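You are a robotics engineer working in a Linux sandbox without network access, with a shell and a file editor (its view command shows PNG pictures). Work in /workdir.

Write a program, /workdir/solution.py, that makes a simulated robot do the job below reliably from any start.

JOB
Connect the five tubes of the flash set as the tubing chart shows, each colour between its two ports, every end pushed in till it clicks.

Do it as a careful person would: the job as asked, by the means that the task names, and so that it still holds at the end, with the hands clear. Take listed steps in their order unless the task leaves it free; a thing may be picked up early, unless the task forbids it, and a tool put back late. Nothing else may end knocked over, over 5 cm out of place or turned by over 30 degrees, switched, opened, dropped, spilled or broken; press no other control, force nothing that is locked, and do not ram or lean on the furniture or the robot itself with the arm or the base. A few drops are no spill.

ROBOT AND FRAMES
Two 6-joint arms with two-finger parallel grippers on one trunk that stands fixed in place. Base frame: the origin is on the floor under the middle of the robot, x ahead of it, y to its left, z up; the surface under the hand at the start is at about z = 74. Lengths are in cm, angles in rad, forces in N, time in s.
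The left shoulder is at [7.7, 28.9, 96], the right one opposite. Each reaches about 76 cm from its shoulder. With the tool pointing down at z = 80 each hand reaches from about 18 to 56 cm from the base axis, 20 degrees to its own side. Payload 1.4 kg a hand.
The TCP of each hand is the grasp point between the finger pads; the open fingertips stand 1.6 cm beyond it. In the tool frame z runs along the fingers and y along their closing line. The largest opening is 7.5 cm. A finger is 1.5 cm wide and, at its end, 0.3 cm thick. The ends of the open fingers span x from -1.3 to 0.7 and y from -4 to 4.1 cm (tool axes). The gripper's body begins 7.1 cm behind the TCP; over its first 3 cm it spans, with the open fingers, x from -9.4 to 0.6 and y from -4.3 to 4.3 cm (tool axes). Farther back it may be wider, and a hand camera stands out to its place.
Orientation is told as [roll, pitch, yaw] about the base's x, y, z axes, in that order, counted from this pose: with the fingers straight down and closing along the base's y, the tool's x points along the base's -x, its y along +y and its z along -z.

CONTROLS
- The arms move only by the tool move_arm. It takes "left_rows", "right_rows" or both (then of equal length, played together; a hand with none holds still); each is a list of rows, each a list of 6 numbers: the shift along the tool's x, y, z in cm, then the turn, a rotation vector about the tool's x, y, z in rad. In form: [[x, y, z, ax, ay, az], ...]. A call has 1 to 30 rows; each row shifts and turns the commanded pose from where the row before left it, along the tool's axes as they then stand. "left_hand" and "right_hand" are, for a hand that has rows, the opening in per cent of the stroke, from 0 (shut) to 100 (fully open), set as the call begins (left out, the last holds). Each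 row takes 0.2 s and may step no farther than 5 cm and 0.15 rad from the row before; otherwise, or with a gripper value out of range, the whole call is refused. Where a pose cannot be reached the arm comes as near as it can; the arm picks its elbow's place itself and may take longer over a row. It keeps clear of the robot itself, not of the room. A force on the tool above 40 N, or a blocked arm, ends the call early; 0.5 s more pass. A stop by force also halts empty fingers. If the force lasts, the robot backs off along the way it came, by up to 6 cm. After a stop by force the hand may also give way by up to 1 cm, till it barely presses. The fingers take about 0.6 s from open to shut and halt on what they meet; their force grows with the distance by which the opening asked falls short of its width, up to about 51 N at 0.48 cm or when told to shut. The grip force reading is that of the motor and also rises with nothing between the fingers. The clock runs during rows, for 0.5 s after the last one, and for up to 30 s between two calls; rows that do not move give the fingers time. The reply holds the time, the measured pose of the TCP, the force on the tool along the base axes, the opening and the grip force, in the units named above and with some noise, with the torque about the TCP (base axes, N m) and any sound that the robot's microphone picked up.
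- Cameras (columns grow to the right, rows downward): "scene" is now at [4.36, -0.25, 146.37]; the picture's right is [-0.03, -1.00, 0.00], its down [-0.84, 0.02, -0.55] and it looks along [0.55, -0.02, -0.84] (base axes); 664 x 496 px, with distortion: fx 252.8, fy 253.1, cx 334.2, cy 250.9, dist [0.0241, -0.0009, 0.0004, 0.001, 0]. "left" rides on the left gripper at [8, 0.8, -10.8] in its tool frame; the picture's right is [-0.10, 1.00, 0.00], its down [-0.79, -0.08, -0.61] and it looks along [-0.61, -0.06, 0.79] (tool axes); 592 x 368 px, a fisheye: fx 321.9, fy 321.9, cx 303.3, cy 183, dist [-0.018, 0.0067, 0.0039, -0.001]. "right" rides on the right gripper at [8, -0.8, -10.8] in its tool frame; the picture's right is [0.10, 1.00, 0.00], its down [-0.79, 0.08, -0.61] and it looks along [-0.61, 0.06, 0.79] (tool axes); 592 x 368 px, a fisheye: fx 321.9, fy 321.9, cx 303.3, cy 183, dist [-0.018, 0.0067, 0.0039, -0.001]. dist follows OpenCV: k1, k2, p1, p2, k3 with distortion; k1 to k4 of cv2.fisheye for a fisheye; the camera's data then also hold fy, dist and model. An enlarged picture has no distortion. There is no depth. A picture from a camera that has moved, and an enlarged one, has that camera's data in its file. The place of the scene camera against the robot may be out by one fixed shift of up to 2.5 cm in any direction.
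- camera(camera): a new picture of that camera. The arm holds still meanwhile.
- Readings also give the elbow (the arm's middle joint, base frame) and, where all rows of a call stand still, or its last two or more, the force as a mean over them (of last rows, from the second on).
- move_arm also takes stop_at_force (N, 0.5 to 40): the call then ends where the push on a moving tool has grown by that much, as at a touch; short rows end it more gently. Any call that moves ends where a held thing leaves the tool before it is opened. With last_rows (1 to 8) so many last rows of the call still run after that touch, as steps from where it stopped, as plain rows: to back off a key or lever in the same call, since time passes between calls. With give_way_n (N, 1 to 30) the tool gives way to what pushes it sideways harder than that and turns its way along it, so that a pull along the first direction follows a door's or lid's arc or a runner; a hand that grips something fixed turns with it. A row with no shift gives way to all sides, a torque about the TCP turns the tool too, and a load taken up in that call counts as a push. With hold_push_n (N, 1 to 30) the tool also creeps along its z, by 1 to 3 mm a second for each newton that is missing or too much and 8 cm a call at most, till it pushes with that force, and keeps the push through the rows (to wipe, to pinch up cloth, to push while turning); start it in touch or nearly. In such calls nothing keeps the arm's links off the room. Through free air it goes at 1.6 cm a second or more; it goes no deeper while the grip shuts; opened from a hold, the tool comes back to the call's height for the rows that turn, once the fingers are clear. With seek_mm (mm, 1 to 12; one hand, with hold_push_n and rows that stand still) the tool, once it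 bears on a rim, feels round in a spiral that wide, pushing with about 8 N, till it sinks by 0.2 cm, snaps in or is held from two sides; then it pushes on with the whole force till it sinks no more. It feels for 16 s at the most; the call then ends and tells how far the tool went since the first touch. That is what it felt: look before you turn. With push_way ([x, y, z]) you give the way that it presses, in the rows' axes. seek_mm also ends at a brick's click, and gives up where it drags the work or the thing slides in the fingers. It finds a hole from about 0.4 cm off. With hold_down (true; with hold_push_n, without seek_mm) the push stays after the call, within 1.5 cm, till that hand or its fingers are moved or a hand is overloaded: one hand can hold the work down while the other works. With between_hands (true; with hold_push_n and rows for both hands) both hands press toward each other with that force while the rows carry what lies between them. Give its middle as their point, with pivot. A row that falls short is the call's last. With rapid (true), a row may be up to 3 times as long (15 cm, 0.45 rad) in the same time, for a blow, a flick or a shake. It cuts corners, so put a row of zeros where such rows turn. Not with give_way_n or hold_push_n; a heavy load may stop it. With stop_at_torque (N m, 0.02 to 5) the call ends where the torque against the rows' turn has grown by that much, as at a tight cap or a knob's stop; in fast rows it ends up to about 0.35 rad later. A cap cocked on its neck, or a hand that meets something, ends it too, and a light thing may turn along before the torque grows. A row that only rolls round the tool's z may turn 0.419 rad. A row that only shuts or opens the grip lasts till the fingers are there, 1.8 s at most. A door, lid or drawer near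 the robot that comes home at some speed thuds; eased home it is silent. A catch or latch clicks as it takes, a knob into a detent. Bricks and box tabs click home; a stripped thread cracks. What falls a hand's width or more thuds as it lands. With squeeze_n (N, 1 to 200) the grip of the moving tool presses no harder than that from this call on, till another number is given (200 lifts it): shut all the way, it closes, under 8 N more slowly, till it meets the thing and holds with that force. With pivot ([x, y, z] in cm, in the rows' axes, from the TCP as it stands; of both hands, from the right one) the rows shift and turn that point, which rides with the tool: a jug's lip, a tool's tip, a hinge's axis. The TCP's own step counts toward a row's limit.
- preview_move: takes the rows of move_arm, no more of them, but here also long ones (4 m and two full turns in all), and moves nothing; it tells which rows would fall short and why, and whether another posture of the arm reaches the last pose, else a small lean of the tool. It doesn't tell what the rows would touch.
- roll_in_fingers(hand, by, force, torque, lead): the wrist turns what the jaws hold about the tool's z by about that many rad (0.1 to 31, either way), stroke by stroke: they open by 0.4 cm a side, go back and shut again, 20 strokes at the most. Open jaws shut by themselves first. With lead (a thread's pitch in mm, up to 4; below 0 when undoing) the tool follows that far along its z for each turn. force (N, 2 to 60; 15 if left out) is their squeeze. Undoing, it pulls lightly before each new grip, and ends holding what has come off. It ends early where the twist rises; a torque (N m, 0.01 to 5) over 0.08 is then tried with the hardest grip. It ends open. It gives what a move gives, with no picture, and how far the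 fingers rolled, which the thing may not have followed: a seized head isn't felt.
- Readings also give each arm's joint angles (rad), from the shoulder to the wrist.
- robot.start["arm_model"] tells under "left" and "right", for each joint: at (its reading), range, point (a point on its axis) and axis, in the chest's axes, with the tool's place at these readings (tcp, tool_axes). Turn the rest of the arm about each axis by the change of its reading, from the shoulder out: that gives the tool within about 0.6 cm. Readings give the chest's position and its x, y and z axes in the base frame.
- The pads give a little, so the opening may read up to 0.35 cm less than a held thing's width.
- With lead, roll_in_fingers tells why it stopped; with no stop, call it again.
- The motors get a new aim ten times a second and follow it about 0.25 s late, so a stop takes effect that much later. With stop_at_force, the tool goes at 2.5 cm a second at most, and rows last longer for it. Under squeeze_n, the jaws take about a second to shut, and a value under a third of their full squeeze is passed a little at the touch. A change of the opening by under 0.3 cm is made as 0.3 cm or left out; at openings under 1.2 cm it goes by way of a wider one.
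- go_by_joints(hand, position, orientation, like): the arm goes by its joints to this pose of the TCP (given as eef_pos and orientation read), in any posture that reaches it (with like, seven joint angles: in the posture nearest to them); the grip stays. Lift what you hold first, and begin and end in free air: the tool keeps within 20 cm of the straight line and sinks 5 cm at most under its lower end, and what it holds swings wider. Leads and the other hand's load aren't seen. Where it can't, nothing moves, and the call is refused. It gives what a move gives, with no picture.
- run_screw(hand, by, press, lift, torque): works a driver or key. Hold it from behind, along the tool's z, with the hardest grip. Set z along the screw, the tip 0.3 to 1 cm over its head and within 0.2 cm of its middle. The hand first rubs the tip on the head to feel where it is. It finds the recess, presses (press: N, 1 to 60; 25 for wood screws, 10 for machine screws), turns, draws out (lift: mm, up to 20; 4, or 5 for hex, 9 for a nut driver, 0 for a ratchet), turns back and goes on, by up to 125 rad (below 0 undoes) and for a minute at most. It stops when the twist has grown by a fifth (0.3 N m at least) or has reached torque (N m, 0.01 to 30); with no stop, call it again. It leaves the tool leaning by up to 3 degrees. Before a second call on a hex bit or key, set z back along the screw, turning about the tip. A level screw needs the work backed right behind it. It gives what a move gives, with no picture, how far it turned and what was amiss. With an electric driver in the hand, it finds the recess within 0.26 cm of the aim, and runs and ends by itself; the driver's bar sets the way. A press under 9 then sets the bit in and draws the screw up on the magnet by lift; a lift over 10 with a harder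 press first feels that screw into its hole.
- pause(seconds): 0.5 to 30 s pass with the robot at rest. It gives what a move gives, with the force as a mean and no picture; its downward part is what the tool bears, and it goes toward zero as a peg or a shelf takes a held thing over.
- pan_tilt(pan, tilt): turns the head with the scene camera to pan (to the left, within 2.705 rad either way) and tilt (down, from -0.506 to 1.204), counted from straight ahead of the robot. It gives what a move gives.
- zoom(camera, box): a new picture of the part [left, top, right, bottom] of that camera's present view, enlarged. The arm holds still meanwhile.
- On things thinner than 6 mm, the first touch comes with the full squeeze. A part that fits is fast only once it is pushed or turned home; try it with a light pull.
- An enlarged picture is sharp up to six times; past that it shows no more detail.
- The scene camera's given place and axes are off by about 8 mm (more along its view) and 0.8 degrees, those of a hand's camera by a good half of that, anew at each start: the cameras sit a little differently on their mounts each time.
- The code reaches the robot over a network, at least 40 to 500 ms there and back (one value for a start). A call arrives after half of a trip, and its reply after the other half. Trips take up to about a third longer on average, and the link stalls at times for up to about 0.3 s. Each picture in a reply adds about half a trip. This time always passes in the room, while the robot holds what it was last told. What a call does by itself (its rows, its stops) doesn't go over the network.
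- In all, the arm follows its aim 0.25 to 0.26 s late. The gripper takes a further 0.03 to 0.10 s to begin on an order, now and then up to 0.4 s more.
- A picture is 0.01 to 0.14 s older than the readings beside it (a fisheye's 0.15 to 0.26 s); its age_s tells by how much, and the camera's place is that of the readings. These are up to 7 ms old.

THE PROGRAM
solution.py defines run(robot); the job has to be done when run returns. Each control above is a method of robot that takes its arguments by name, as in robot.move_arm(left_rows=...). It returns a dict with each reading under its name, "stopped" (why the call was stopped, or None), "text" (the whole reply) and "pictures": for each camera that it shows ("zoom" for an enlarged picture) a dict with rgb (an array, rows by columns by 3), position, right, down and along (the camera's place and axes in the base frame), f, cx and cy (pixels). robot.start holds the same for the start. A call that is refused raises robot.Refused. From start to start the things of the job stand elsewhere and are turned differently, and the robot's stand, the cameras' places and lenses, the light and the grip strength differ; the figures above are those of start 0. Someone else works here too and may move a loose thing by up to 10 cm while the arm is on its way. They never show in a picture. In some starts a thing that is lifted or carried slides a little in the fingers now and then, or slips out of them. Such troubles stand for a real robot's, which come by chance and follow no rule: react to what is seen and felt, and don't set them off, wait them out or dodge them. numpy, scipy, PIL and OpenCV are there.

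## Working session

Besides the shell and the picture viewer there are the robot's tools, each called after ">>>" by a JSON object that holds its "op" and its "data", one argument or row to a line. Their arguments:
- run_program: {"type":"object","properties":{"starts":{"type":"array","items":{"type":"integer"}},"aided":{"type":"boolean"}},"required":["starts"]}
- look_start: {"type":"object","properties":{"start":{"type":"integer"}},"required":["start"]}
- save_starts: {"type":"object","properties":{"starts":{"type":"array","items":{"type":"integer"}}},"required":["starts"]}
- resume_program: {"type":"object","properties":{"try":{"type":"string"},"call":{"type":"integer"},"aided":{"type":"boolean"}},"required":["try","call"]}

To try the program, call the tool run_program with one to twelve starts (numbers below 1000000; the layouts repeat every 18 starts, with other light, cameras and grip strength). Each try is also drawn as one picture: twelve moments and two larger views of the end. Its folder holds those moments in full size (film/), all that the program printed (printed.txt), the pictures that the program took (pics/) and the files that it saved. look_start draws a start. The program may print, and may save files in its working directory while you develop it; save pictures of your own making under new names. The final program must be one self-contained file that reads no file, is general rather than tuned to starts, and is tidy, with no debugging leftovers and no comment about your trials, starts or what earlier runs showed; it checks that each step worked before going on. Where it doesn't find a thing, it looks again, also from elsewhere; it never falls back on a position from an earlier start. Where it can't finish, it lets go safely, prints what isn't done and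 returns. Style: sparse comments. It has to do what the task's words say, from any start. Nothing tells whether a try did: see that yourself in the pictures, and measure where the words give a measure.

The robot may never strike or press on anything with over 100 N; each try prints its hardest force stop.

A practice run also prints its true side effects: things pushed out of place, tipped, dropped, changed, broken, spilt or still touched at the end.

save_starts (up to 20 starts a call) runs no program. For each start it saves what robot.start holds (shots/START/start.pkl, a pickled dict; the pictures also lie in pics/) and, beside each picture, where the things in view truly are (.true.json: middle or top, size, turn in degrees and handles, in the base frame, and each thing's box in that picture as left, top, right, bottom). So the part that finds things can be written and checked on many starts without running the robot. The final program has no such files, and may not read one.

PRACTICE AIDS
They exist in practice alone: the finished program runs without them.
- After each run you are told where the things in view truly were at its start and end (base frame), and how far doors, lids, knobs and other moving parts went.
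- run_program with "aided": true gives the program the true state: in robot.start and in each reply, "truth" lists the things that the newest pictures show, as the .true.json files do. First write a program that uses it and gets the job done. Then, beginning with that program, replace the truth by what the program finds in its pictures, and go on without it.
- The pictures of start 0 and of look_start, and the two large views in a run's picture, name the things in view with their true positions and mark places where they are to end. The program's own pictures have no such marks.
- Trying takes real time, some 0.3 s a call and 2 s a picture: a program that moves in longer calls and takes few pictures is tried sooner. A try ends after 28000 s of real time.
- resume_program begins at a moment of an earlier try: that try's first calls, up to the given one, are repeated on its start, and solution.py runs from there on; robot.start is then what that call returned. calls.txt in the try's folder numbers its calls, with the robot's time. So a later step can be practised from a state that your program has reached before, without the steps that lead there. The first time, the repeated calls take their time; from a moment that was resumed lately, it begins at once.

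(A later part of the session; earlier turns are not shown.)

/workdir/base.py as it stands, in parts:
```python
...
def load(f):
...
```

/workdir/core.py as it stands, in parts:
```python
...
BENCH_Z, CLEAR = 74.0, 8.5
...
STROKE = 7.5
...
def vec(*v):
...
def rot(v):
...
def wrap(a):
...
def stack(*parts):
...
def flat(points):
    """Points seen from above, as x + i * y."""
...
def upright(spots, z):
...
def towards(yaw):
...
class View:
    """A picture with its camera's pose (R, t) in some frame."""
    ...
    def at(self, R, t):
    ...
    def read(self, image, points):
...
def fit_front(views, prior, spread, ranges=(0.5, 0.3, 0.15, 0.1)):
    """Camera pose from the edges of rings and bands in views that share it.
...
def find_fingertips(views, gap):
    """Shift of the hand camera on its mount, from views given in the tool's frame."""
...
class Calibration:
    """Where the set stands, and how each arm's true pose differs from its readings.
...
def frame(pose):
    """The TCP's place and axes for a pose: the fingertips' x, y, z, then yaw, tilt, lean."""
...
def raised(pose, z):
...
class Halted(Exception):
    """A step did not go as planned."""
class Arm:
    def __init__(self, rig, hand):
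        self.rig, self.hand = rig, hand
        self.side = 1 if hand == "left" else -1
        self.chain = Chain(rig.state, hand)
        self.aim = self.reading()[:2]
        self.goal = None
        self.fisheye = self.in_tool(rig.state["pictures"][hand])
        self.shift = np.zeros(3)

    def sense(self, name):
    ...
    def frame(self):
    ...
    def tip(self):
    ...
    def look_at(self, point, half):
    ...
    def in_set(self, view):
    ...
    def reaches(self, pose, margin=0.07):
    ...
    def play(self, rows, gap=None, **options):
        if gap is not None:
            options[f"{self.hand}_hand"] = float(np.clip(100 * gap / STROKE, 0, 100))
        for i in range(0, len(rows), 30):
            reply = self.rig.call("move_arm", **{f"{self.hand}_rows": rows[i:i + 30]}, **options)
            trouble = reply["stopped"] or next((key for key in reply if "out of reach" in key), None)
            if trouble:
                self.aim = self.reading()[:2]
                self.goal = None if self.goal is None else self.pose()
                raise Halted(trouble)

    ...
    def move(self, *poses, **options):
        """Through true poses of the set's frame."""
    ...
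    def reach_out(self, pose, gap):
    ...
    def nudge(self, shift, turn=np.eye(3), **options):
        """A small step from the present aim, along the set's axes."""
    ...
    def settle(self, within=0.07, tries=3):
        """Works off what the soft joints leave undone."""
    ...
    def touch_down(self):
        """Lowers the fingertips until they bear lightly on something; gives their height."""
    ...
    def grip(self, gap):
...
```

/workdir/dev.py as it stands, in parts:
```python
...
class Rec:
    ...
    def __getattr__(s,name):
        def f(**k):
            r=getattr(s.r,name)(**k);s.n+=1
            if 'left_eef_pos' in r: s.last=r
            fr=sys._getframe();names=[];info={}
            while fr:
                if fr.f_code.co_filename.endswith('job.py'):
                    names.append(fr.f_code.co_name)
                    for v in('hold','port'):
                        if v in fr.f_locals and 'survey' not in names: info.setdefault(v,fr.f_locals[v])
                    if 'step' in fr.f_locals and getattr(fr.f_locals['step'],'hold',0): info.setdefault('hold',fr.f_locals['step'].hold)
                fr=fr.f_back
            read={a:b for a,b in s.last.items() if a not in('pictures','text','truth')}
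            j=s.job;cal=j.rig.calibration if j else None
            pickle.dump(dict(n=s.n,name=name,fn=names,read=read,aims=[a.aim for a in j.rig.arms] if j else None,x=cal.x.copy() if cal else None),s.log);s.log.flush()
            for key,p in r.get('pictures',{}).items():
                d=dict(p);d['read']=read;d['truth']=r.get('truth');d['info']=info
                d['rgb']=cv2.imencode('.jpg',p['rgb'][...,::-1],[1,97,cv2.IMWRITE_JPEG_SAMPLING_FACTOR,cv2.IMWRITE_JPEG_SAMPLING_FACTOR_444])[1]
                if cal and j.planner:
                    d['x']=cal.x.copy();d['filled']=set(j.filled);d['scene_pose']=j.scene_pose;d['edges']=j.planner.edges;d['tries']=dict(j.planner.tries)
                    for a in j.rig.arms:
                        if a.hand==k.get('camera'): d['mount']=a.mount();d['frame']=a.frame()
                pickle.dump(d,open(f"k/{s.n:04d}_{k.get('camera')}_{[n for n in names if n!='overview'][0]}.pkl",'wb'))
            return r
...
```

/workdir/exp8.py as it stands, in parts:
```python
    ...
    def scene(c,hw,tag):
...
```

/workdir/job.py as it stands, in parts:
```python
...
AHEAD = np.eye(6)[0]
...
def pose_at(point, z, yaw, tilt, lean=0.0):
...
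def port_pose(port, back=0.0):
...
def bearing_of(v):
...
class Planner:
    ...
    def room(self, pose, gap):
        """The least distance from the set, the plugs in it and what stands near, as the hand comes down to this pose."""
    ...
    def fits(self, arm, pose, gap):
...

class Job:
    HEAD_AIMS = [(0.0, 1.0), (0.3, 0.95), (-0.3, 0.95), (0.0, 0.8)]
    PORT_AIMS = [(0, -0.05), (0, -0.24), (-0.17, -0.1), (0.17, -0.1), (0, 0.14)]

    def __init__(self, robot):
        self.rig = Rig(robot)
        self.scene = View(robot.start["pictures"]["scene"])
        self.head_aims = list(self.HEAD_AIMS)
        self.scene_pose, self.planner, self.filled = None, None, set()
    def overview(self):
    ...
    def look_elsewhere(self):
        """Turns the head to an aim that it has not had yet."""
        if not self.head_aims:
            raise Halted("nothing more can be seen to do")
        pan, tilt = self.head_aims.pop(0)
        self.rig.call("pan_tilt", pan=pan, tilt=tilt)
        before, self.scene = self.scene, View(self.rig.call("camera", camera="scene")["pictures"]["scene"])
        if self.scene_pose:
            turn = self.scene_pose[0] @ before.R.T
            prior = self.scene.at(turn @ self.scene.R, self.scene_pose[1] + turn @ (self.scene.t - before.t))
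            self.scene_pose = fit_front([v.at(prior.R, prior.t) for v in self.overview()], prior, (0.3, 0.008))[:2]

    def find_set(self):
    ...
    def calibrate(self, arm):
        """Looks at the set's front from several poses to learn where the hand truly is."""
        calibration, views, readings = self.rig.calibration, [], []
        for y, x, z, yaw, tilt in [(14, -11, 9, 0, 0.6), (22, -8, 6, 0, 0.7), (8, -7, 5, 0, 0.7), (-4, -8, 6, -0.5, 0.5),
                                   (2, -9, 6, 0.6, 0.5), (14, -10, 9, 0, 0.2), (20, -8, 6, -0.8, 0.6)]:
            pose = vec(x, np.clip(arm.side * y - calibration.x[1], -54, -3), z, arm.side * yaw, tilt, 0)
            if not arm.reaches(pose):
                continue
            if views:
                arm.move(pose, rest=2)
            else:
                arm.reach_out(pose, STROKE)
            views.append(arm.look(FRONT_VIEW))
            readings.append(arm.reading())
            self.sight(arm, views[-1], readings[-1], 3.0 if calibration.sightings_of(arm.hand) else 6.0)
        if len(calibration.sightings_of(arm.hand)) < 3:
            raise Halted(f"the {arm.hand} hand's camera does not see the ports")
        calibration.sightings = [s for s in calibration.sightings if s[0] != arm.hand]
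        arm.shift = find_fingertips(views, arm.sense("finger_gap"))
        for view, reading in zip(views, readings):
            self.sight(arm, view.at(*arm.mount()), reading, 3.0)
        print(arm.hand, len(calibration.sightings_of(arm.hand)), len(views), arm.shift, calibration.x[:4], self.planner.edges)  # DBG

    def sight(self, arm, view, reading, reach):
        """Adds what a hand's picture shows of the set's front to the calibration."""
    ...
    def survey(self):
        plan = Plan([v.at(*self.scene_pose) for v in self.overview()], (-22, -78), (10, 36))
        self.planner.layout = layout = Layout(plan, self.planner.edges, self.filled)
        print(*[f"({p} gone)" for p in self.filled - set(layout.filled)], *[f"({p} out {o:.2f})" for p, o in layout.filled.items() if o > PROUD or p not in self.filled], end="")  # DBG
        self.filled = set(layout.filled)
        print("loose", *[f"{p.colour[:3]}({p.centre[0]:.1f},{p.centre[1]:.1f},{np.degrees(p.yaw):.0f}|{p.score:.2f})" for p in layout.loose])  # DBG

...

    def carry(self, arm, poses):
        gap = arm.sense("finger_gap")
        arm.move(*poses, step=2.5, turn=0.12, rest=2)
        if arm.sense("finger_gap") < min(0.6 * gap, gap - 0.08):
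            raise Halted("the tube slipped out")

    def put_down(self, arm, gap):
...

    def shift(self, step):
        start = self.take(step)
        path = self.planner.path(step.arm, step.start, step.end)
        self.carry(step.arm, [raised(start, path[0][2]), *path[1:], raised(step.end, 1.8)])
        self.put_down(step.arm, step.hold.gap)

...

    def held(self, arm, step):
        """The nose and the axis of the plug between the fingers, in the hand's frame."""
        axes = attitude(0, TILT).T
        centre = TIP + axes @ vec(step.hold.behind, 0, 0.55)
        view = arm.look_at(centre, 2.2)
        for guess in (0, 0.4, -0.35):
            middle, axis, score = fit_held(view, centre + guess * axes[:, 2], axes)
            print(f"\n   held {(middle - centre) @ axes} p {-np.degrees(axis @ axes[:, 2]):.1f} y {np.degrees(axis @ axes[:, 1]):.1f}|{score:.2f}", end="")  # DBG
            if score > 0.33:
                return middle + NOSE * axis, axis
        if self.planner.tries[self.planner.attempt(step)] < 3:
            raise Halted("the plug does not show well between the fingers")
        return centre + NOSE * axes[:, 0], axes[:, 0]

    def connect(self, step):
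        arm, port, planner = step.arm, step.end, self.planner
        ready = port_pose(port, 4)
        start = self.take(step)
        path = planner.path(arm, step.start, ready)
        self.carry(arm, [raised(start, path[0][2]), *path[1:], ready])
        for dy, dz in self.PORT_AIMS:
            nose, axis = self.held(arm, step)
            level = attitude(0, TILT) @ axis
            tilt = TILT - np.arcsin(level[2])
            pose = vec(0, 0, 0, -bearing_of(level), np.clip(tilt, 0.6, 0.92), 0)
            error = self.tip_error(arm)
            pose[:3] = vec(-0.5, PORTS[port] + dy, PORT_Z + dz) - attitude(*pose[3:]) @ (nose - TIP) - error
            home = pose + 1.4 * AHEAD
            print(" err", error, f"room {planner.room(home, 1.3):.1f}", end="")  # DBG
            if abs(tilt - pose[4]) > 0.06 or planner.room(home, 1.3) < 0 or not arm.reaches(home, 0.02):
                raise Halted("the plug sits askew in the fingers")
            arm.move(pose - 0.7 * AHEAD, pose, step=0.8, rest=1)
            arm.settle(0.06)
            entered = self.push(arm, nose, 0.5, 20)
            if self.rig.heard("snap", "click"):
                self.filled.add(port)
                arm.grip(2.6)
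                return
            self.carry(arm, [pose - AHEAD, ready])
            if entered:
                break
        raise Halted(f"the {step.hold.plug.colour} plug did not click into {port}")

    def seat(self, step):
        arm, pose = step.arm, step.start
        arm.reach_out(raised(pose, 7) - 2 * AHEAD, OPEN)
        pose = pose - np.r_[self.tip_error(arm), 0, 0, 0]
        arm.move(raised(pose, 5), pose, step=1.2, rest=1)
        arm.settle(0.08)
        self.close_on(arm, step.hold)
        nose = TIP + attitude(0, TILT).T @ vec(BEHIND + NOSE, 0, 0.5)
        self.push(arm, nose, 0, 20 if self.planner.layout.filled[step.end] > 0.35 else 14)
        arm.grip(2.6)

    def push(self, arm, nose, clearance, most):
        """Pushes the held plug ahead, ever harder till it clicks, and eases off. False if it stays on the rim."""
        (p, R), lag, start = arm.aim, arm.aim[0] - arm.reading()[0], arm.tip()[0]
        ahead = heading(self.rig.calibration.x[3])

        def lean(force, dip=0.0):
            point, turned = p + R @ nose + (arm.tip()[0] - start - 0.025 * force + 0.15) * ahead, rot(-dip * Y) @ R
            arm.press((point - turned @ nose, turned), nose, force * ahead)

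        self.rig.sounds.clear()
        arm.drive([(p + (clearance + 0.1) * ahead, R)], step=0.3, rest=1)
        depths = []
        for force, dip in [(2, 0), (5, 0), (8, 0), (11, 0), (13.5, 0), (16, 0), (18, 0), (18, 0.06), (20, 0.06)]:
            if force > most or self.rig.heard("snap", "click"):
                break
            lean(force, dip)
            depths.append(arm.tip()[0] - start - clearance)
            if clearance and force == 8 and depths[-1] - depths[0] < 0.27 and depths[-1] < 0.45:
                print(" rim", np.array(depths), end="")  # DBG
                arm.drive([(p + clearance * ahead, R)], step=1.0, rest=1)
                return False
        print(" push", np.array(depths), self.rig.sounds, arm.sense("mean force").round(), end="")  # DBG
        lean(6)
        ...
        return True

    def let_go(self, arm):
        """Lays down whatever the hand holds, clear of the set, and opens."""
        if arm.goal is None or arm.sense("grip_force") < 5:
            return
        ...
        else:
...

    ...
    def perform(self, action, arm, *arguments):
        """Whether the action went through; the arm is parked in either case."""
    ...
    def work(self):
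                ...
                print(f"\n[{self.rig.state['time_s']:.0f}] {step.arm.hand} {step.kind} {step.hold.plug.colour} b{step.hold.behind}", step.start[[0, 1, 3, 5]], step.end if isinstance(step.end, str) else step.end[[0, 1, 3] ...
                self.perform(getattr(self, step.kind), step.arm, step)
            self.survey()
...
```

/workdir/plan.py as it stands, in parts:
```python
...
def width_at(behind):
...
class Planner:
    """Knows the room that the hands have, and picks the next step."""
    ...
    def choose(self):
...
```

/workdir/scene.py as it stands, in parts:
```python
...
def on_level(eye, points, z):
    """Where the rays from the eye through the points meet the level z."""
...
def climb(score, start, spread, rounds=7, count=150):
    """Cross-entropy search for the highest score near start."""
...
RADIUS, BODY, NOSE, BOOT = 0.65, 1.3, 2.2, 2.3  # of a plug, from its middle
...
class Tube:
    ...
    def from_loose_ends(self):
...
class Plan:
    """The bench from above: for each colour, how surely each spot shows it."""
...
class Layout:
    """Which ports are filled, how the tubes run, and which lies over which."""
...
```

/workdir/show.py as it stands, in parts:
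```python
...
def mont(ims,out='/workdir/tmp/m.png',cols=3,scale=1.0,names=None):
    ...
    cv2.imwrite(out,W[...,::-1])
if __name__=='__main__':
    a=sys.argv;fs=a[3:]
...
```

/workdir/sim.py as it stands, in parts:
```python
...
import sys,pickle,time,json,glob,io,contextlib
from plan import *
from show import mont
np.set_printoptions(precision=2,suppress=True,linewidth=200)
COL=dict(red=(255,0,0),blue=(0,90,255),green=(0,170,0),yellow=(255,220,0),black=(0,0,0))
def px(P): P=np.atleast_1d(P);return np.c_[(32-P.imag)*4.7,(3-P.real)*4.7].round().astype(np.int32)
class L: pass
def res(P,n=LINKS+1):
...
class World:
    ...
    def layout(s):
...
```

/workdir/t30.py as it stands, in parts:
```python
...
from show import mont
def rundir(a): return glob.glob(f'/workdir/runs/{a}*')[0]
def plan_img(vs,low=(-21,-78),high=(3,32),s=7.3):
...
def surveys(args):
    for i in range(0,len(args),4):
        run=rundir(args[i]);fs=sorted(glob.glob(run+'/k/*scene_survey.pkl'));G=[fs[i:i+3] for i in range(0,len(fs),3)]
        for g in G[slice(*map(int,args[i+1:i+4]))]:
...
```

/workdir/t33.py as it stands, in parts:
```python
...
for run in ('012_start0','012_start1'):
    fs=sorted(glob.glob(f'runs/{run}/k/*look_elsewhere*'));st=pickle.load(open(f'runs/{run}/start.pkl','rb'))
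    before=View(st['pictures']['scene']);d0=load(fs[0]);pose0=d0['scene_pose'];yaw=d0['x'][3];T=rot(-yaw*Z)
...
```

```bash
cd /workdir; python - <<'E'
s=open('tmp/job_v3.py').read()
s='from plan import *\n\nFRONT_VIEW = [100, 30, 510, 300]\n\n\n'+s[s.index('class Job:'):]
def rep(a,b):
    global s
    assert s.count(a)==1,(a,s.count(a));s=s.replace(a,b)
def between(a,b,new):
    global s
    i,j=s.index(a),s.index(b);s=s[:i]+new+s[j:]
rep('''            turn = self.scene_pose[0] @ before.R.T
            prior = self.scene.at(turn @ self.scene.R, self.scene_pose[1] + turn @ (self.scene.t - before.t))
            self.scene_pose = fit_front([v.at(prior.R, prior.t) for v in self.overview()], prior, (0.3, 0.008))[:2]
''','''            (R, t), back = self.scene_pose, rot(-self.rig.calibration.x[3] * Z)
            prior = self.scene.at(back @ self.scene.R @ before.R.T @ back.T @ R, t + back @ (self.scene.t - before.t))
            views = [view.at(prior.R, prior.t) for view in self.overview()]
            self.scene_pose = fit_front(views, prior, (0.3, 0.015), (1.0, 0.5, 0.3, 0.15, 0.1))[:2]
''')
rep('''        calibration.sightings = [s for s in calibration.sightings if s[0] != arm.hand]
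        arm.shift = find_fingertips(views, arm.sense("finger_gap"))
''','''        shift = find_fingertips(views, arm.sense("finger_gap"))
        if np.linalg.norm(arm.shift + shift) > 2:
            raise Halted(f"the {arm.hand} hand's camera does not see the fingertips")
        arm.shift = arm.shift + shift
        calibration.sightings = [s for s in calibration.sightings if s[0] != arm.hand]
''')
between('''        print("loose", *[''','''    def carry(self''','''        print(*[t.colour[:3] + "".join(f"({e.centre.real:.0f},{e.centre.imag:.0f},{np.degrees(e.yaw):.0f})" if isinstance(e, Plug) else "(?)" if e is None else "" for e in t.ends) + "".join("<" + c[:3] for _, c in t.covers) for t in layout.tubes if t.from_loose_ends()]) if 0 else 0  # DBG

    def look_again(self, arm, step):
        """The shift and turn of the place to be taken from where it was, as the hand's camera sees it."""
        (p, R), spot, way = arm.frame(), flat(step.path[0]), towards(step.yaw)
        view = arm.in_set(arm.look_at(R.T @ (upright(spot, RADIUS) - p), 5))
        plan = Plan([view], step.path[0, :2] - 6, step.path[0, :2] + 6)
        if step.behind < BODY:
            centre = spot + step.behind * way
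            pose, score = climb(partial(plan.likeness, step.colour), [centre.real, centre.imag, step.yaw],
                                (0.5, 0.5, 0.1), 7, 300)
            shift, turn = flat(pose) - step.behind * towards(pose[2]) - spot, wrap(pose[2] - step.yaw)
        else:
            sideways = np.linspace(-0.9, 0.9, 19)
            spots = upright(spot + way * (np.linspace(-1, 1, 9) + 1j * sideways[:, None]), 0.25)
            shows = plan.read(plan.tubes[step.colour], on_level(plan.eye, spots, RADIUS)).mean(1)
            shows = ndimage.uniform_filter1d(shows, 5)
            shift, turn, score = 1j * way * sideways[(shows - 0.1 * np.abs(sideways)).argmax()], 0, shows.max()
        print(f" seen {abs(shift):.2f},{turn:.2f}|{score:.2f}", end="")  # DBG
        if score < 0.5 or abs(shift) > 1.5:
            raise Halted(f"the {step.colour} tube is not where it was")
        return pose_at(shift, 0, turn, 0)

    def close_on(self, arm, step):
        gap = arm.grip(0)
        if not -0.42 < gap - width_at(step.behind) < 0.2:
            print(" gap", gap, end="")  # DBG
            raise Halted(f"the fingers did not close on the {step.colour} tube")

    def take(self, step):
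        """Grips the tube and lifts it to the height of its path."""
        arm, pose, gap = step.arm, raised(step.path[0], 0), width_at(step.behind) + 1
        hover = np.r_[pose[:2], 6, pose[3], min(pose[4], 0.45), pose[5]]
        arm.reach_out(hover if self.planner.fits(arm, hover, gap) else raised(pose, CLEAR), gap)
        pose = pose + self.look_again(arm, step)
        if self.planner.room(pose, gap) < 0.1 or not arm.reaches(pose, 0.02):
            raise Halted("there is no room for the hand")
        arm.move(raised(pose, 5), raised(pose, 2.1), step=2, rest=1)
        arm.settle(0.1, 2)
        height = arm.touch_down()
        print(" down", np.round(arm.tip() - pose[:3], 2), f'F{arm.sense("mean force")[2]:.0f}', end="")  # DBG
        if height > 0.95:
            raise Halted("the fingers landed on something")
        if arm.sense("mean force")[2] > 9:
            arm.nudge(0.12 * Z)
        self.close_on(arm, step)
        return raised(pose, step.path[0, 2])

''')
between('''    def shift(self, step):''','''    def held(self''','''    def move(self, step):
        self.carry(step.arm, [self.take(step), *step.path[1:], raised(step.path[-1], LOW)])
        self.put_down(step.arm, width_at(step.behind) + 1)

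    def rake(self, step):
        arm, start, end = step.arm, step.path[0], step.path[-1]
        arm.reach_out(raised(start, CLEAR) - AHEAD, 0)
        arm.move(raised(start, 2.1) - 0.3 * AHEAD, step=1.5, rest=1)
        arm.goal = raised(start, 2.1)
        arm.settle(0.1, 2)
        arm.goal = raised(end, arm.touch_down())
        print(" down", np.round(arm.tip() - start[:3], 2), arm.sense("mean force"), end="")  # DBG
        arm.nudge((end[0] - start[0]) * X + 0.08 * Z, step=0.6, rest=1)

''')
rep("vec(step.hold.behind, 0, 0.55)","vec(step.behind, 0, 0.55)")
rep('''        arm, port, planner = step.arm, step.end, self.planner
        ready = port_pose(port, 4)
        start = self.take(step)
        path = planner.path(arm, step.start, ready)
        self.carry(arm, [raised(start, path[0][2]), *path[1:], ready])
''','''        arm, port, planner = step.arm, step.port, self.planner
        ready = port_pose(port, 4)
        self.carry(arm, [self.take(step), *step.path[1:], ready])
''')
rep("-bearing_of(level)","-np.angle(flat(level))")
rep("step.hold.plug.colour} plug did","step.colour} plug did")
rep("arm, pose = step.arm, step.start\n","arm, pose = step.arm, step.path[0]\n")
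rep("self.close_on(arm, step.hold)","self.close_on(arm, step)")
rep("filled[step.end]","filled[step.port]")
rep('''arm.goal is None or arm.sense("grip_force") < 5:''','''arm.goal is None or not arm.shut:''')
between('''                print(f"\\n[{self.rig.state''','''                self.perform(getattr''','''                print(f"\\n[{self.rig.state['time_s']:.0f}] {step.arm.hand[0]} {step.kind} {step.colour} b{step.behind:.1f}", step.path[0, [0, 1, 3]].round(1), step.port if step.kind in ("connect", "seat") else step.path[-1, [0, 1, 3, 2]].round(1), end="")  # DBG
''')
rep('''print(f"\\n   held {(middle - centre) @ axes} p {-np.degrees(axis @ axes[:, 2]):.1f} y {np.degrees(axis @ axes[:, 1]):.1f}|{score:.2f}", end="")''','''print(f" held p{-np.degrees(axis @ axes[:, 2]):.0f}|{score:.2f}", end="")''')
rep('''            print(" err", error, f"room {planner.room(home, 1.3):.1f}", end="")  # DBG\n''','')
rep('''print(" push", np.array(depths), self.rig.sounds, arm.sense("mean force").round(), end="")''','''print(f" push {len(depths)}:{depths[-1] if depths else 0:.2f}", *self.rig.sounds, end="")''')
open('job.py','w').write(s)
s=open('core.py').read()
rep("        self.goal = None\n        self.fisheye","        self.goal, self.shut = None, False\n        self.fisheye")
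rep('''            options[f"{self.hand}_hand"] = float(np.clip(100 * gap / STROKE, 0, 100))
''','''            options[f"{self.hand}_hand"], self.shut = float(np.clip(100 * gap / STROKE, 0, 100)), gap == 0
''')
open('core.py','w').write(s)
s=open('dev.py').read()
between("                    for v in('hold'","                fr=fr.f_back","""                    st=fr.f_locals.get('step')
                    if isinstance(st,Step): info.setdefault('step',{a:(b.hand if a=='arm' else b) for a,b in vars(st).items()})
""")
open('dev.py','w').write(s)
E
sed -n '/def let_go/,/def withdraw/p' job.py; python -c "import job"; cat solution.py
```

```text
    def let_go(self, arm):
        """Lays down whatever the hand holds, clear of the set, and opens."""
        if arm.goal is None or not arm.shut:
            return
        pose = arm.pose()
        if pose[2] > 1.0 and arm.sense("finger_gap") > 0.08:
            clear = np.r_[min(pose[0], -6.5), pose[1:4], min(pose[4], TILT), pose[5]]
            arm.move(clear, raised(clear, 1.8), step=1, rest=1)
            self.put_down(arm, OPEN)
        else:
            arm.grip(max(arm.sense("finger_gap") + 0.6, 1.3))

    def withdraw(self, arm):
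import sys; sys.path.insert(0,'/workdir'); from dev import run
```

>>> {"op": "run_program", "data": {
  "starts": [0,1,7,8]
}}

```text
start 0: the program ran to its end; ended at 1029 s after 537 calls; force stops 0; side effects: none; picture: runs/013_start0/film.png
truly, at the start (base frame, cm): red tube middle [45.2, 10.8, 74.3]; red tube end middle [44.2, 26.8, 74.6], turned -175.0 degrees; red tube end middle [46.0, -5.2, 74.6], turned -180.0 degrees; blue tube middle [35.2, -25.5, 74.3]; blue tube end middle [35.6, -9.5, 74.6], turned 179.0 degrees; blue tube end middle [34.9, -41.5, 74.6], turned 179.0 degrees; yellow tube middle [45.6, -21.2, 74.3]; yellow tube end middle [38.0, -3.6, 74.7], turned -51.0 degrees; yellow tube end middle [49.5, -40.4, 74.6], turned -169.0 degrees; green tube middle [41.9, 26.0, 74.3]; green tube end middle [37.7, 44.4, 74.6], turned -167.0 degrees; green tube end middle [46.7, 7.8, 74.7], turned -73.0 degrees; black tube middle [41.8, -4.2, 74.3]; black tube end middle [41.6, 15.9, 74.6], turned -174.0 degrees; black tube end middle [44.0, -24.0, 74.6], turned -161.0 degrees
truly, at the end (base frame, cm): red tube middle [39.0, 20.2, 75.3]; red tube end middle [47.2, 26.8, 76.6], turned -134.0 degrees; red tube end middle [47.2, 14.0, 76.6], turned -93.0 degrees; blue tube middle [39.3, 13.7, 75.5]; blue tube end middle [47.2, 21.2, 76.6], turned 92.0 degrees; blue tube end middle [47.2, 8.5, 76.6], turned 142.0 degrees; yellow tube middle [38.4, -8.4, 75.4]; yellow tube end middle [47.2, 3.0, 76.6], turned 62.0 degrees; yellow tube end middle [47.2, -17.2, 76.6], turned -93.0 degrees; green tube middle [39.8, -14.0, 76.3]; green tube end middle [47.2, -4.2, 76.6], turned 90.0 degrees; green tube end middle [47.2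, -22.8, 76.7], turned -89.0 degrees; black tube middle [37.7, -20.6, 75.1]; black tube end middle [47.2, -9.8, 76.6], turned 6.0 degrees; black tube end middle [47.2, -31.0, 76.6], turned 90.0 degrees; mug middle [49.0, -65.0, 77.7], turned -50.0 degrees
 push 8:1.34 snap
 blu:conn 0.5-12
[176] l connect blue b0.3 [-14.9 -29.7  -1.6] PUMP B seen 0.28,-0.04|0.97 down [-0.02  0.03  0.24] F10 held p-0|0.44 push 6:1.33 snap
 yel:move 6.3-0
[233] r move yellow b19.3 [ -2.2 -48.3  -1.6] [ -9.5 -47.1  -1.5   4.5] seen 0.00,0.00|0.86 down [ 0.02 -0.14  0.31] F9
 yel:conn 1.0-0
[275] r connect yellow b0.3 [-12.  -27.4   1.6] PUMP OUT seen 0.11,0.03|0.97 down [-0.11  0.06  0.22] F7 held p-1|0.52 push 6:1.57 snap
 yel:conn 0.5-12
[333] r connect yellow b0.3 [ -5.8 -55.5  -1.1] COLUMN IN seen 0.14,-0.02|0.97 down [-0.08 -0.09  0.16] F6 held p0|0.52 push 7:1.44 snap
 bla:move 8.5-0
[391] r move black b0.3 [ -4.6 -50.5  -1.3] [-11.4 -67.6  -0.6   1.8] seen 0.18,-0.03|0.80 down [-0.02 -0.04  0.16] F7
 bla:conn 3.8-0
[428] r connect black b0.3 [-10.6 -30.6   1.2] DETECTOR OUT seen 0.08,0.03|0.96 down [-0.02  0.09  0.22] F8 held p0|0.50 push 7:1.52 snap
 bla:conn 0.6-12
[488] r connect black b0.3 [-11.6 -67.8  -1.2] COLLECT IN seen 0.19,-0.01|0.84 down [-0.   -0.1   0.23] F12 held p-1|0.47 push 8:1.37 snap
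 gre:move 16.3-2
[547] l move green b11.3 [-5.5 -8.5 -1.3] [-12.7 -17.3  -1.9   4.5] seen 0.10,0.00|0.76 down [-0.04 -0.03  0.03] F6
 gre:move 33.4--2
[586] r move green b8.3 [-12.4 -19.1  -0.7] [-13.5 -42.3  -1.2   4.5] seen 0.60,0.00|0.55 down [0.09 0.03 0.4 ] F5
 red:move 7.8-0
[629] l move red b0.3 [-4.4 -0.5  1.3] [-11.3  17.7   1.2   1.8] seen 0.22,0.00|0.97 down [-0.05  0.07 -0.01] F7
 red:conn 2.1-0
[669] l connect red b0.3 [ -8.4 -13.1  -1.3] PUMP A seen 0.03,-0.03|0.96 down [-0.1  -0.05  0.13] F7 held p-0|0.46 push 8:1.53 snap
 red:conn 0.6-12
[731] l connect red b0.3 [-12.4  11.6   1.4] SOLVENTS A seen 0.32,-0.00|0.97 down [-0.05  0.09  0.2 ] F7 held p-1|0.47 push 7:1.33 snap
 gre:move 32.5-0
[790] r move green b14.3 [-13.1 -37.2   1.3] [-15.3 -43.3   1.1   4.5] seen 0.40,0.00|0.78 down [-0.04 -0.08  0.29] F11
 gre:move 48.1-0
[828] r move green b9.3 [-14.3 -36.9   1.2] [ -9.9 -38.7   1.9   4.5] seen 0.20,0.00|0.77 down [-0.03 -0.02  0.31] F11
 gre:conn 12.6-0
[868] r connect green b0.3 [-11.5 -21.6   1.4] DETECTOR IN seen 0.09,-0.00|0.97 down [-0.01  0.03  0.22] F9 held p0|0.52 push 6:1.44 snap
 gre:move 4.5-12
[931] r move green b4.3 [ -9.9 -48.5  -1.3] [ -7.3 -47.   -1.    1.8] seen 0.90,0.00|0.65 down [-0.03 -0.03  0.25] F7
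 gre:conn 27.7-12
[968] r connect green b0.0 [-10.6 -42.6   1.8] COLUMN OUT seen 0.28,-0.03|0.93 down [-0.05  0.06  0.54] F5 held p2|0.55 push 7:1.31 snap
All five tubes are connected.

start 1: the program ran to its end; ended at 1034 s after 612 calls; force stops 0; side effects: none; picture: runs/013_start1/film.png
truly, at the start (base frame, cm): red tube middle [45.3, 30.5, 74.3]; red tube end middle [48.1, 46.3, 74.6], turned 169.0 degrees; red tube end middle [42.6, 14.7, 74.6], turned 169.0 degrees; blue tube middle [41.4, -14.5, 74.3]; blue tube end middle [42.1, 1.4, 74.6], turned 177.0 degrees; blue tube end middle [40.7, -30.5, 74.6], turned 178.0 degrees; yellow tube middle [49.7, -4.6, 74.3]; yellow tube end middle [51.6, 14.9, 74.6], turned 175.0 degrees; yellow tube end middle [46.9, -24.1, 74.6], turned 170.0 degrees; green tube middle [49.9, 18.3, 74.4]; green tube end middle [48.2, 37.2, 74.6], turned 178.0 degrees; green tube end middle [52.3, -0.4, 74.7], turned -83.0 degrees; black tube middle [47.8, 2.2, 74.4]; black tube end middle [46.6, 22.4, 74.6], turned 169.0 degrees; black tube end middle [50.5, -17.8, 74.7], turned -83.0 degrees
truly, at the end (base frame, cm): red tube middle [44.1, 29.4, 75.4]; red tube end middle [52.2, 36.7, 76.6], turned -4.0 degrees; red tube end middle [52.2, 24.0, 76.6], turned 55.0 degrees; blue tube middle [43.9, 24.7, 75.5]; blue tube end middle [52.2, 31.2, 76.6], turned -126.0 degrees; blue tube end middle [52.2, 18.5, 76.6], turned -87.0 degrees; yellow tube middle [44.1, -2.4, 75.5]; yellow tube end middle [50.0, -10.8, 74.6], turned -140.0 degrees; yellow tube end middle [52.1, -7.1, 76.6], turned -94.0 degrees; green tube middle [43.7, -1.4, 75.5]; green tube end middle [52.2, 5.9, 76.6], turned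 -92.0 degrees; green tube end middle [52.2, -12.7, 76.6], turned -93.0 degrees; black tube middle [42.7, -10.7, 75.1]; black tube end middle [52.2, 0.2, 76.6], turned -120.0 degrees; black tube end middle [52.2, -21.0, 76.6], turned -48.0 degrees; mug middle [54.0, -55.0, 77.7], turned -50.0 degrees
15.3 [ -4.1 -14.7  -1.7] [-15.6 -13.1  -1.1   4.5] seen 0.10,0.00|0.53 down [-0.02 -0.04  0.16] F6
 gre:move 28.0-2
[502] l move green b3.3 [-8.5 -3.5  0.8] [-13.2  -5.3   0.9   4.5] seen 0.00,0.00|0.80 down [0.07 0.01 0.2 ] F7
 gre:move 27.9-2
[534] l move green b7.3 [ -4.4 -24.6  -1.1] [-10.6 -43.6  -0.5   4.5] seen 0.10,0.00|0.79 down [0.02 0.07 0.41] F7
 gre:move 20.6--2
[568] r move green b8.3 [-10.4 -41.6  -0.7] [-10.7 -48.5  -0.5   1.8] seen 0.30,0.00|0.83 down [-0.03 -0.04  0.17] F6
 gre:conn 12.9--2
[606] l connect green b0.3 [-11.1 -23.1   1. ] DETECTOR IN seen 0.06,0.01|0.97 down [ 0.04 -0.05  0.26] F4 held p-0|0.49 push 6:1.57 snap
 gre:conn 1.3-12
[661] r connect green b0.0 [ -4.3 -53.5  -0.4] COLUMN OUT seen 0.14,-0.02|0.94 down [ 0.06 -0.07  0.12] F6 held p2|0.46 push 6:1.58 snap
 yel:move 13.3-3
[711] r move yellow b19.3 [ -4.6 -40.6   1.4] [-15.8 -36.    1.3   4.5] seen 0.00,0.00|0.81 down [0.02 0.01 0.09] F7
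 yel:conn 32.4-3
[747] r connect yellow b0.3 [ -7.9 -54.6  -1.1] COLUMN IN seen 0.11,-0.02|0.97 down [ 0.05 -0.06  0.15] F5 held p1|0.50 push 6:1.52 snap
 yel:move 21.9-12
[802] l move yellow b11.3 [ -9.5 -35.5  -0.6] [-14.  -25.2   0.6   4.5] seen 0.00,0.00|0.00
  HALTED the yellow tube is not where it was
 yel:move 24.0-12
[816] l move yellow b11.3 [ -9.5 -35.5  -0.6] [-14.1 -23.8   0.5   4.5] seen 0.80,0.00|0.16
  HALTED the yellow tube is not where it was
 yel:move 28.8-12
[830] l move yellow b10.3 [ -8.6 -36.   -0.5] [-11.9 -26.    0.8   4.5] seen 0.90,0.00|0.31
  HALTED the yellow tube is not where it was
 yel:move 29.5-12
[844] l move yellow b12.3 [-10.3 -34.9  -0.5] [-14.3 -30.3   1.    4.5] seen 0.00,0.00|0.00
  HALTED the yellow tube is not where it was
 yel:move 32.0-12
[858] r move yellow b11.3 [ -9.5 -35.5   2.6] [-12.9 -39.3   1.9   4.5] seen 0.50,0.00|0.73 down [-0.04  0.05  0.22] F4
 yel:move 49.0-12
[894] r move yellow b11.3 [-10.7 -35.8   2.2] [-12.1 -30.9   0.7   4.5] seen 0.70,0.00|0.92 down [-0.01  0.03  0.17] F5
 yel:move 13.5-12
[932] r move yellow b7.3 [-10.8 -34.3   1.4] [-12.  -31.6   1.    4.5] seen 0.40,0.00|0.73 down [-0.05  0.05  0.27] F7
 yel:move 38.9-12
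[966] r move yellow b11.3 [ -8.8 -34.5   1.7] [-11.8 -30.7   0.6   4.5] seen 0.00,0.00|0.00
  HALTED the yellow tube is not where it was
 yel:move 18.0-12
[984] r move yellow b4.3 [-12.5 -34.9   1.8] [-11.9 -29.9   0.3   4.5] seen 0.30,0.00|0.86 down [-0.03  0.05  0.25] F4
Stopped: nothing more can be seen to do.
Not done, no plug is home in: PUMP OUT.

start 7: the program ran to its end; ended at 1031 s after 503 calls; force stops 0; side effects: none; picture: runs/013_start7/film.png
truly, at the start (base frame, cm): red tube middle [47.3, 18.8, 74.3]; red tube end middle [48.6, 34.8, 74.6], turned 174.0 degrees; red tube end middle [46.1, 2.8, 74.6], turned 174.0 degrees; blue tube middle [33.1, -27.1, 74.3]; blue tube end middle [33.3, -11.2, 74.6], turned 179.0 degrees; blue tube end middle [32.9, -43.1, 74.6], turned 180.0 degrees; yellow tube middle [43.5, -16.2, 74.3]; yellow tube end middle [39.5, 3.1, 74.6], turned -172.0 degrees; yellow tube end middle [47.8, -35.4, 74.6], turned -170.0 degrees; green tube middle [34.6, 17.2, 74.3]; green tube end middle [34.4, 36.2, 74.6], turned -179.0 degrees; green tube end middle [34.7, -1.7, 74.6], turned 180.0 degrees; black tube middle [44.1, 5.1, 74.3]; black tube end middle [45.8, 25.2, 74.6], turned 165.0 degrees; black tube end middle [41.5, -15.0, 74.7], turned -99.0 degrees
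truly, at the end (base frame, cm): red tube middle [39.0, 19.9, 75.6]; red tube end middle [47.2, 26.8, 76.6], turned 103.0 degrees; red tube end middle [47.2, 14.0, 76.6], turned -57.0 degrees; blue tube middle [39.0, 15.2, 75.4]; blue tube end middle [47.2, 21.2, 76.6], turned 97.0 degrees; blue tube end middle [47.2, 8.5, 76.6], turned 78.0 degrees; yellow tube middle [37.8, -7.4, 75.3]; yellow tube end middle [47.2, 3.0, 76.6], turned -131.0 degrees; yellow tube end middle [47.2, -17.2, 76.6], turned -38.0 degrees; green tube middle [38.2, -14.7, 75.7]; green tube end middle [47.2, -4.2, 76.7], turned -177.0 degrees; green tube end middle [47.2, -22.8, 76.6], turned 104.0 degrees; black tube middle [38.0, -19.0, 75.7]; black tube end middle [47.2, -9.8, 76.6], turned -89.0 degrees; black tube end middle [47.1, -31.0, 76.6], turned -91.0 degrees; mug middle [49.0, -65.0, 77.7], turned -50.0 degrees
 -38.3  -1.6] [-7.5 21.3 -1.4  4.5] seen 0.44,-0.01|0.93 down [ 0.02 -0.03  0.36] F5
 bla:move 7.2--2 gre:move 4.1--3
[127] r move green b0.8 [-13.8 -27.7   1.6] [ -7.1 -52.3   2.    4.5] seen 0.12,-0.02|0.92 down [0.02 0.03 0.31] F8
 red:move 9.3-0 blu:conn 0.6--3 gre:conn 0.3--3
[173] r connect green b0.3 [ -6.8 -52.8  -1.2] COLUMN OUT seen 0.08,-0.01|0.97 down [ 0.   -0.11  0.2 ] F10 held p-1|0.51 push 7:1.59 snap
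 gre:conn 0.6-12
[242] r connect green b0.3 [-13.7 -19.7   1.4] DETECTOR IN seen 0.16,0.02|0.97 down [-0.11 -0.01  0.25] F8 held p-0|0.53 push 6:1.57 snap
 red:move 9.1-0 blu:conn 0.6--3
[305] l connect blue b0.3 [-8.9 -9.6 -1.7] PUMP B seen 0.17,-0.03|0.97 down [-0.06  0.    0.05] F7 held p0|0.46 push 7:1.51 snap
 blu:conn 0.3-12
[373] l connect blue b0.3 [-12.9   5.7   1.4] SOLVENTS B seen 0.38,0.01|0.97 down [-0.09  0.12  0.28] F10 held p-1|0.47 push 7:1.38 snap
 red:move 10.0-2
[436] l move red b-0.4 [0.2 8.4 1.5] [-3.5 18.9  0.5  1.8] seen 0.27,-0.02|0.97 down [-0.06 -0.1   0.26] F8
 red:move 7.2--2
[474] l move red b0.3 [-3.5 18.6  0.9] [-7.2 23.9 -0.1  1.8] seen 0.39,-0.01|0.97 down [-0.07  0.02  0.02] F6
 red:conn 6.0--2
[510] l connect red b0.0 [-5.8 -2.4 -1. ] PUMP A seen 0.04,0.02|0.97 down [-0.   -0.12  0.06] F10 held p3|0.46 push 7:1.35 snap
 red:conn 0.1-12
[576] l connect red b0.3 [-13.6  10.6   1.2] SOLVENTS A seen 0.44,-0.00|0.97 down [-0.1   0.13  0.33] F14 held p-0|0.51 push 7:1.49 snap
 bla:move 19.0--2
[638] l move black b11.3 [ -7.2 -25.5  -1.5] [-15.  -29.   -1.5   4.5] seen 0.10,0.00|0.82 down [-0.   -0.01  0.2 ] F6
 bla:conn 9.6--2
[682] r connect black b0.0 [ -9.2 -38.4  -0.8] COLLECT IN seen 0.03,0.06|0.74 down [-0.07 -0.12  0.26] F6 held p-0|0.48 push 7:1.39 snap
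 bla:conn 2.5-12
[748] r connect black b0.3 [-11.8 -24.5   1.4] DETECTOR OUT seen 0.15,0.03|0.94 down [-0.13 -0.11  0.23] F6 held p-1|0.49 push 6:1.51 snap
 yel:move 17.3-3
[812] l move yellow b6.3 [ -7.6 -29.8  -1.2] [-12.8 -11.3  -2.1   4.5] seen 0.10,0.00|0.88 down [ 0.05 -0.02  0.43] F6
 yel:move 13.6-0
[854] r move yellow b-0.4 [ -7.4 -42.9  -1.1] [-11.2 -60.4  -1.1   4.5] seen 0.08,-0.00|0.97 down [-0.06  0.03  0.29] F6
 yel:conn 5.2-0
[894] r connect yellow b0.3 [-10.9 -21.6   1.3] PUMP OUT seen 0.09,0.01|0.97 down [-0.09  0.06  0.18] F10 held p1|0.55 push 6:1.70 snap
 yel:conn 2.9-12
[962] r connect yellow b0.3 [-13.  -56.1  -1.4] COLUMN IN seen 0.17,-0.02|0.97 down [-0.01 -0.06  0.33] F9 held p-0|0.52 push 7:1.53 snap
All five tubes are connected.

start 8: the program ran to its end; ended at 1134 s after 641 calls; force stops 0; side effects: none; picture: runs/013_start8/film.png
truly, at the start (base frame, cm): red tube middle [37.8, 23.9, 74.3]; red tube end middle [38.4, 39.9, 74.6], turned 177.0 degrees; red tube end middle [37.3, 7.8, 74.6], turned 178.0 degrees; blue tube middle [40.7, -19.6, 74.3]; blue tube end middle [46.9, -4.9, 74.7], turned -129.0 degrees; blue tube end middle [35.1, -34.6, 74.6], turned 155.0 degrees; yellow tube middle [45.7, -18.1, 74.3]; yellow tube end middle [45.3, 1.6, 74.6], turned 179.0 degrees; yellow tube end middle [46.2, -37.8, 74.6], turned -178.0 degrees; green tube middle [41.4, 26.5, 74.3]; green tube end middle [42.0, 45.4, 74.6], turned 178.0 degrees; green tube end middle [40.8, 7.6, 74.6], turned 177.0 degrees; black tube middle [42.7, 0.7, 74.3]; black tube end middle [42.6, 20.9, 74.6], turned -178.0 degrees; black tube end middle [43.0, -19.5, 74.7], turned -89.0 degrees; mug middle [49.0, -65.0, 77.7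], turned -50.0 degrees
truly, at the end (base frame, cm): red tube middle [39.0, 20.0, 75.2]; red tube end middle [47.2, 26.8, 76.6], turned -74.0 degrees; red tube end middle [47.2, 14.0, 76.6], turned 136.0 degrees; blue tube middle [39.9, 16.7, 76.2]; blue tube end middle [47.2, 21.2, 76.6], turned 68.0 degrees; blue tube end middle [47.2, 8.5, 76.6], turned -91.0 degrees; yellow tube middle [37.8, -6.2, 75.5]; yellow tube end middle [47.1, 3.0, 76.6], turned -90.0 degrees; yellow tube end middle [47.2, -17.2, 76.6], turned -90.0 degrees; green tube middle [38.4, -14.7, 75.2]; green tube end middle [47.2, -4.2, 76.6], turned 62.0 degrees; green tube end middle [47.2, -22.8, 76.6], turned -131.0 degrees; black tube middle [38.1, -19.1, 75.4]; black tube end middle [47.2, -9.7, 76.6], turned 50.0 degrees; black tube end middle [47.2, -31.0, 76.6], turned 87.0 degrees; mug middle [49.0, -65.0, 77.7], turned -50.0 degrees
low b19.3 [ -5.4 -25.9   1.6] [-13.  -24.2   1.6   4.5] seen 0.30,0.00|0.81 down [-0.13 -0.06  0.03] F6
 yel:conn 5.1--12
[691] r connect yellow b0.3 [ -4.6 -41.9  -1. ] COLUMN IN seen 0.02,-0.02|0.97 down [-0.03 -0.11  0.11] F6 held p-2|0.48 push 8:1.53 snap
 yel:conn 3.5-12
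[750] r connect yellow b0.0 [-11.1  -9.8   1.5] PUMP OUT seen 0.35,-0.02|0.95 down [-0.04 -0.02  0.19] F5 held p2|0.51 push 6:1.34 snap
 blu:move 37.4-0
[803] l move blue b10.3 [-13.1 -20.8   0.7] [-7.3  3.1  1.4  4.5] seen 0.00,0.00|0.62 down [-0.07  0.1   0.44] F8
 blu:move 33.5-3
[837] l move blue b10.3 [-5.4  4.4  1. ] [-8.1  5.8  1.4  1.8] seen 0.90,0.00|0.38
  HALTED the blue tube is not where it was
 blu:move 34.7-3
[851] l move blue b11.3 [-5.9  3.5 -2. ] [-9.5  4.  -1.6  1.8] seen 0.00,0.00|0.00
  HALTED the blue tube is not where it was
 blu:move 36.5-3
[868] l move blue b11.3 [-5.9  3.5 -2. ] [-8.4  5.  -1.7  1.8] seen 0.00,0.00|0.00
  HALTED the blue tube is not where it was
 blu:move 38.5-3
[886] l move blue b11.3 [-5.9  3.5  1.2] [-8.2  6.   1.5  1.8] seen 0.00,0.00|0.01
  HALTED the blue tube is not where it was
 blu:move 39.8-3
[902] l move blue b10.3 [-5.4  4.4  1. ] [-8.3  5.5  1.6  1.8] seen 0.90,0.00|0.44
  HALTED the blue tube is not where it was
 blu:move 40.8-3
[917] l move blue b10.3 [-5.4  4.4  1. ] [-8.2  5.4  1.5  1.8] seen 0.90,0.00|0.36
  HALTED the blue tube is not where it was
 blu:move 42.0-3
[932] l move blue b11.3 [-5.9  3.5  1.2] [-8.7  3.9  1.7  1.8] seen 0.00,0.00|0.00
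  HALTED the blue tube is not where it was
 blu:move 44.7-3
[948] l move blue b11.3 [-5.9  3.5  1.2] [-8.5  5.9  1.2  1.8] seen 0.00,0.00|0.01
  HALTED the blue tube is not where it was
 blu:move 45.2-3
[964] l move blue b10.3 [-5.4  4.4  1. ] [-8.2  5.1  1.3  1.8] seen 0.90,0.00|0.52 down [-0.02 -0.04  0.19] F3 gap 0.0
  HALTED the fingers did not close on the blue tube
 blu:move 47.9-3
[992] l move blue b10.3 [-5.6  4.   1.1] [-11.5   3.2   1.6   1.8] seen 0.90,0.00|0.20
  HALTED the blue tube is not where it was
 blu:move 48.4-3
[1008] l move blue b11.3 [-6.   3.1  1.2] [-9.7  2.8  1.7  1.8] seen 0.00,0.00|0.00
  HALTED the blue tube is not where it was
 blu:conn 49.0-3
[1023] l connect blue b0.3 [-13.  -16.9  -1.8] PUMP B seen 0.42,-0.01|0.97 down [-0.04 -0.03  0.36] F6 held p-0|0.51 push 7:1.59 snap
 blu:conn 0.3-12
[1080] l connect blue b0.3 [-4.3 -4.  -0.1] SOLVENTS B seen 0.12,-0.00|0.96 down [ 0.   -0.08  0.13] F13 held p0|0.53 push 8:1.38 snap
All five tubes are connected.
```

```bash
cd /workdir; cat > pv.py <<'E'
"""surveys with traces and the step that followed: pv.py RUN first last step [RUN ...]"""
import sys,glob,pickle
from plan import *
from base import load
from show import mont
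S=6.9
def rundir(a): return glob.glob(f'/workdir/runs/{a}*')[0]
def plan_img(vs,low=(-21,-78),high=(3,32),s=S):
    x,y=np.meshgrid(np.arange(high[0],low[0],-1/s),np.arange(high[1],low[1],-1/s),indexing='ij')
    P=np.stack([x,y,np.full_like(x,RADIUS)],-1)
    L=np.array([v.read(v.rgb.astype(np.float32),P) for v in vs]);n=np.isfinite(L).sum(0)
    im=np.nan_to_num(L).sum(0)/np.maximum(n,1)
    return np.clip(im*140/np.median(im[len(im)//2]),0,255).astype(np.uint8)
def px(P): P=np.atleast_1d(P);return np.c_[(32-P.imag)*S,(3-P.real)*S].round().astype(np.int32)
COL=dict(red=(255,0,0),blue=(0,90,255),green=(0,200,0),yellow=(255,255,0),black=(0,0,0))
def surveys(args):
    for i in range(0,len(args),4):
        run=rundir(args[i]);al=sorted(glob.glob(run+'/k/*.pkl'));fs=[f for f in al if 'scene_survey' in f];G=list(enumerate([fs[i:i+3] for i in range(0,len(fs),3)]))
        for n,g in G[slice(*map(int,args[i+1:i+4]))]:
            ds=[load(f) for f in g];nx=al[al.index(g[-1])+1:][:1]
            yield run,n,ds,[View(d).at(*ds[0]['scene_pose']) for d in ds],pickle.load(open(nx[0],'rb'))['info'].get('step') if nx else None
def layout(ds,vs): return Layout(Plan(vs,(-22,-78),(10,36)),ds[0]['edges'],ds[0]['filled'])
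def planner(run,ds,L):
    class R: start=pickle.load(open(run+'/start.pkl','rb'))
    rig=Rig(R);rig.calibration=Calibration({a.hand:a.chain for a in rig.arms},vec(0,0,0),0.0);rig.calibration.x=ds[0]['x']
    pl=Planner(rig.arms,ds[0]['edges']);pl.layout=L;pl.tries=Counter(ds[0]['tries']);return pl
def draw(im,path,col=(255,0,255)):
    cv2.polylines(im,[px(flat(path))],False,col,1,cv2.LINE_AA);cv2.circle(im,tuple(px(flat(path[0]))[0]),5,col,1)
if __name__=='__main__':
    ims=[];names=[];a=sys.argv[1:];mode=a.pop(0) if a[0] in('-t','-p') else ''
    for run,n,ds,vs,st in surveys(a):
        im=plan_img(vs);txt=''
        if mode:
            L=layout(ds,vs)
            for t in L.tubes:
                if t.from_loose_ends():
                    cv2.polylines(im,[px(t.spots)],False,(255,255,255),1)
                    for e,sp in zip(t.ends,t.spots[[0,-1]]):
                        if e is None: cv2.drawMarker(im,tuple(px(sp)[0]),(255,0,255),1,10)
                    for sp,c in t.covers: cv2.circle(im,tuple(px(sp)[0]),8,COL[c],1)
        if mode=='-p':
            b=planner(run,ds,L).choose();print(' |',n)
            if b: draw(im,b.path,(0,255,255));txt=f' new {b.kind} {b.cost:.0f}'
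        if st: draw(im,st['path']);txt+=f" {st['kind']} {st['colour']}"
        ims.append(im);names.append(f"{run[-8:]} #{n} t{ds[0]['read']['time_s']:.0f}"+txt)
    mont(ims,cols=2,names=names)
E
python pv.py -t 013_start1 5 23 1
```

```text
(no output)
```

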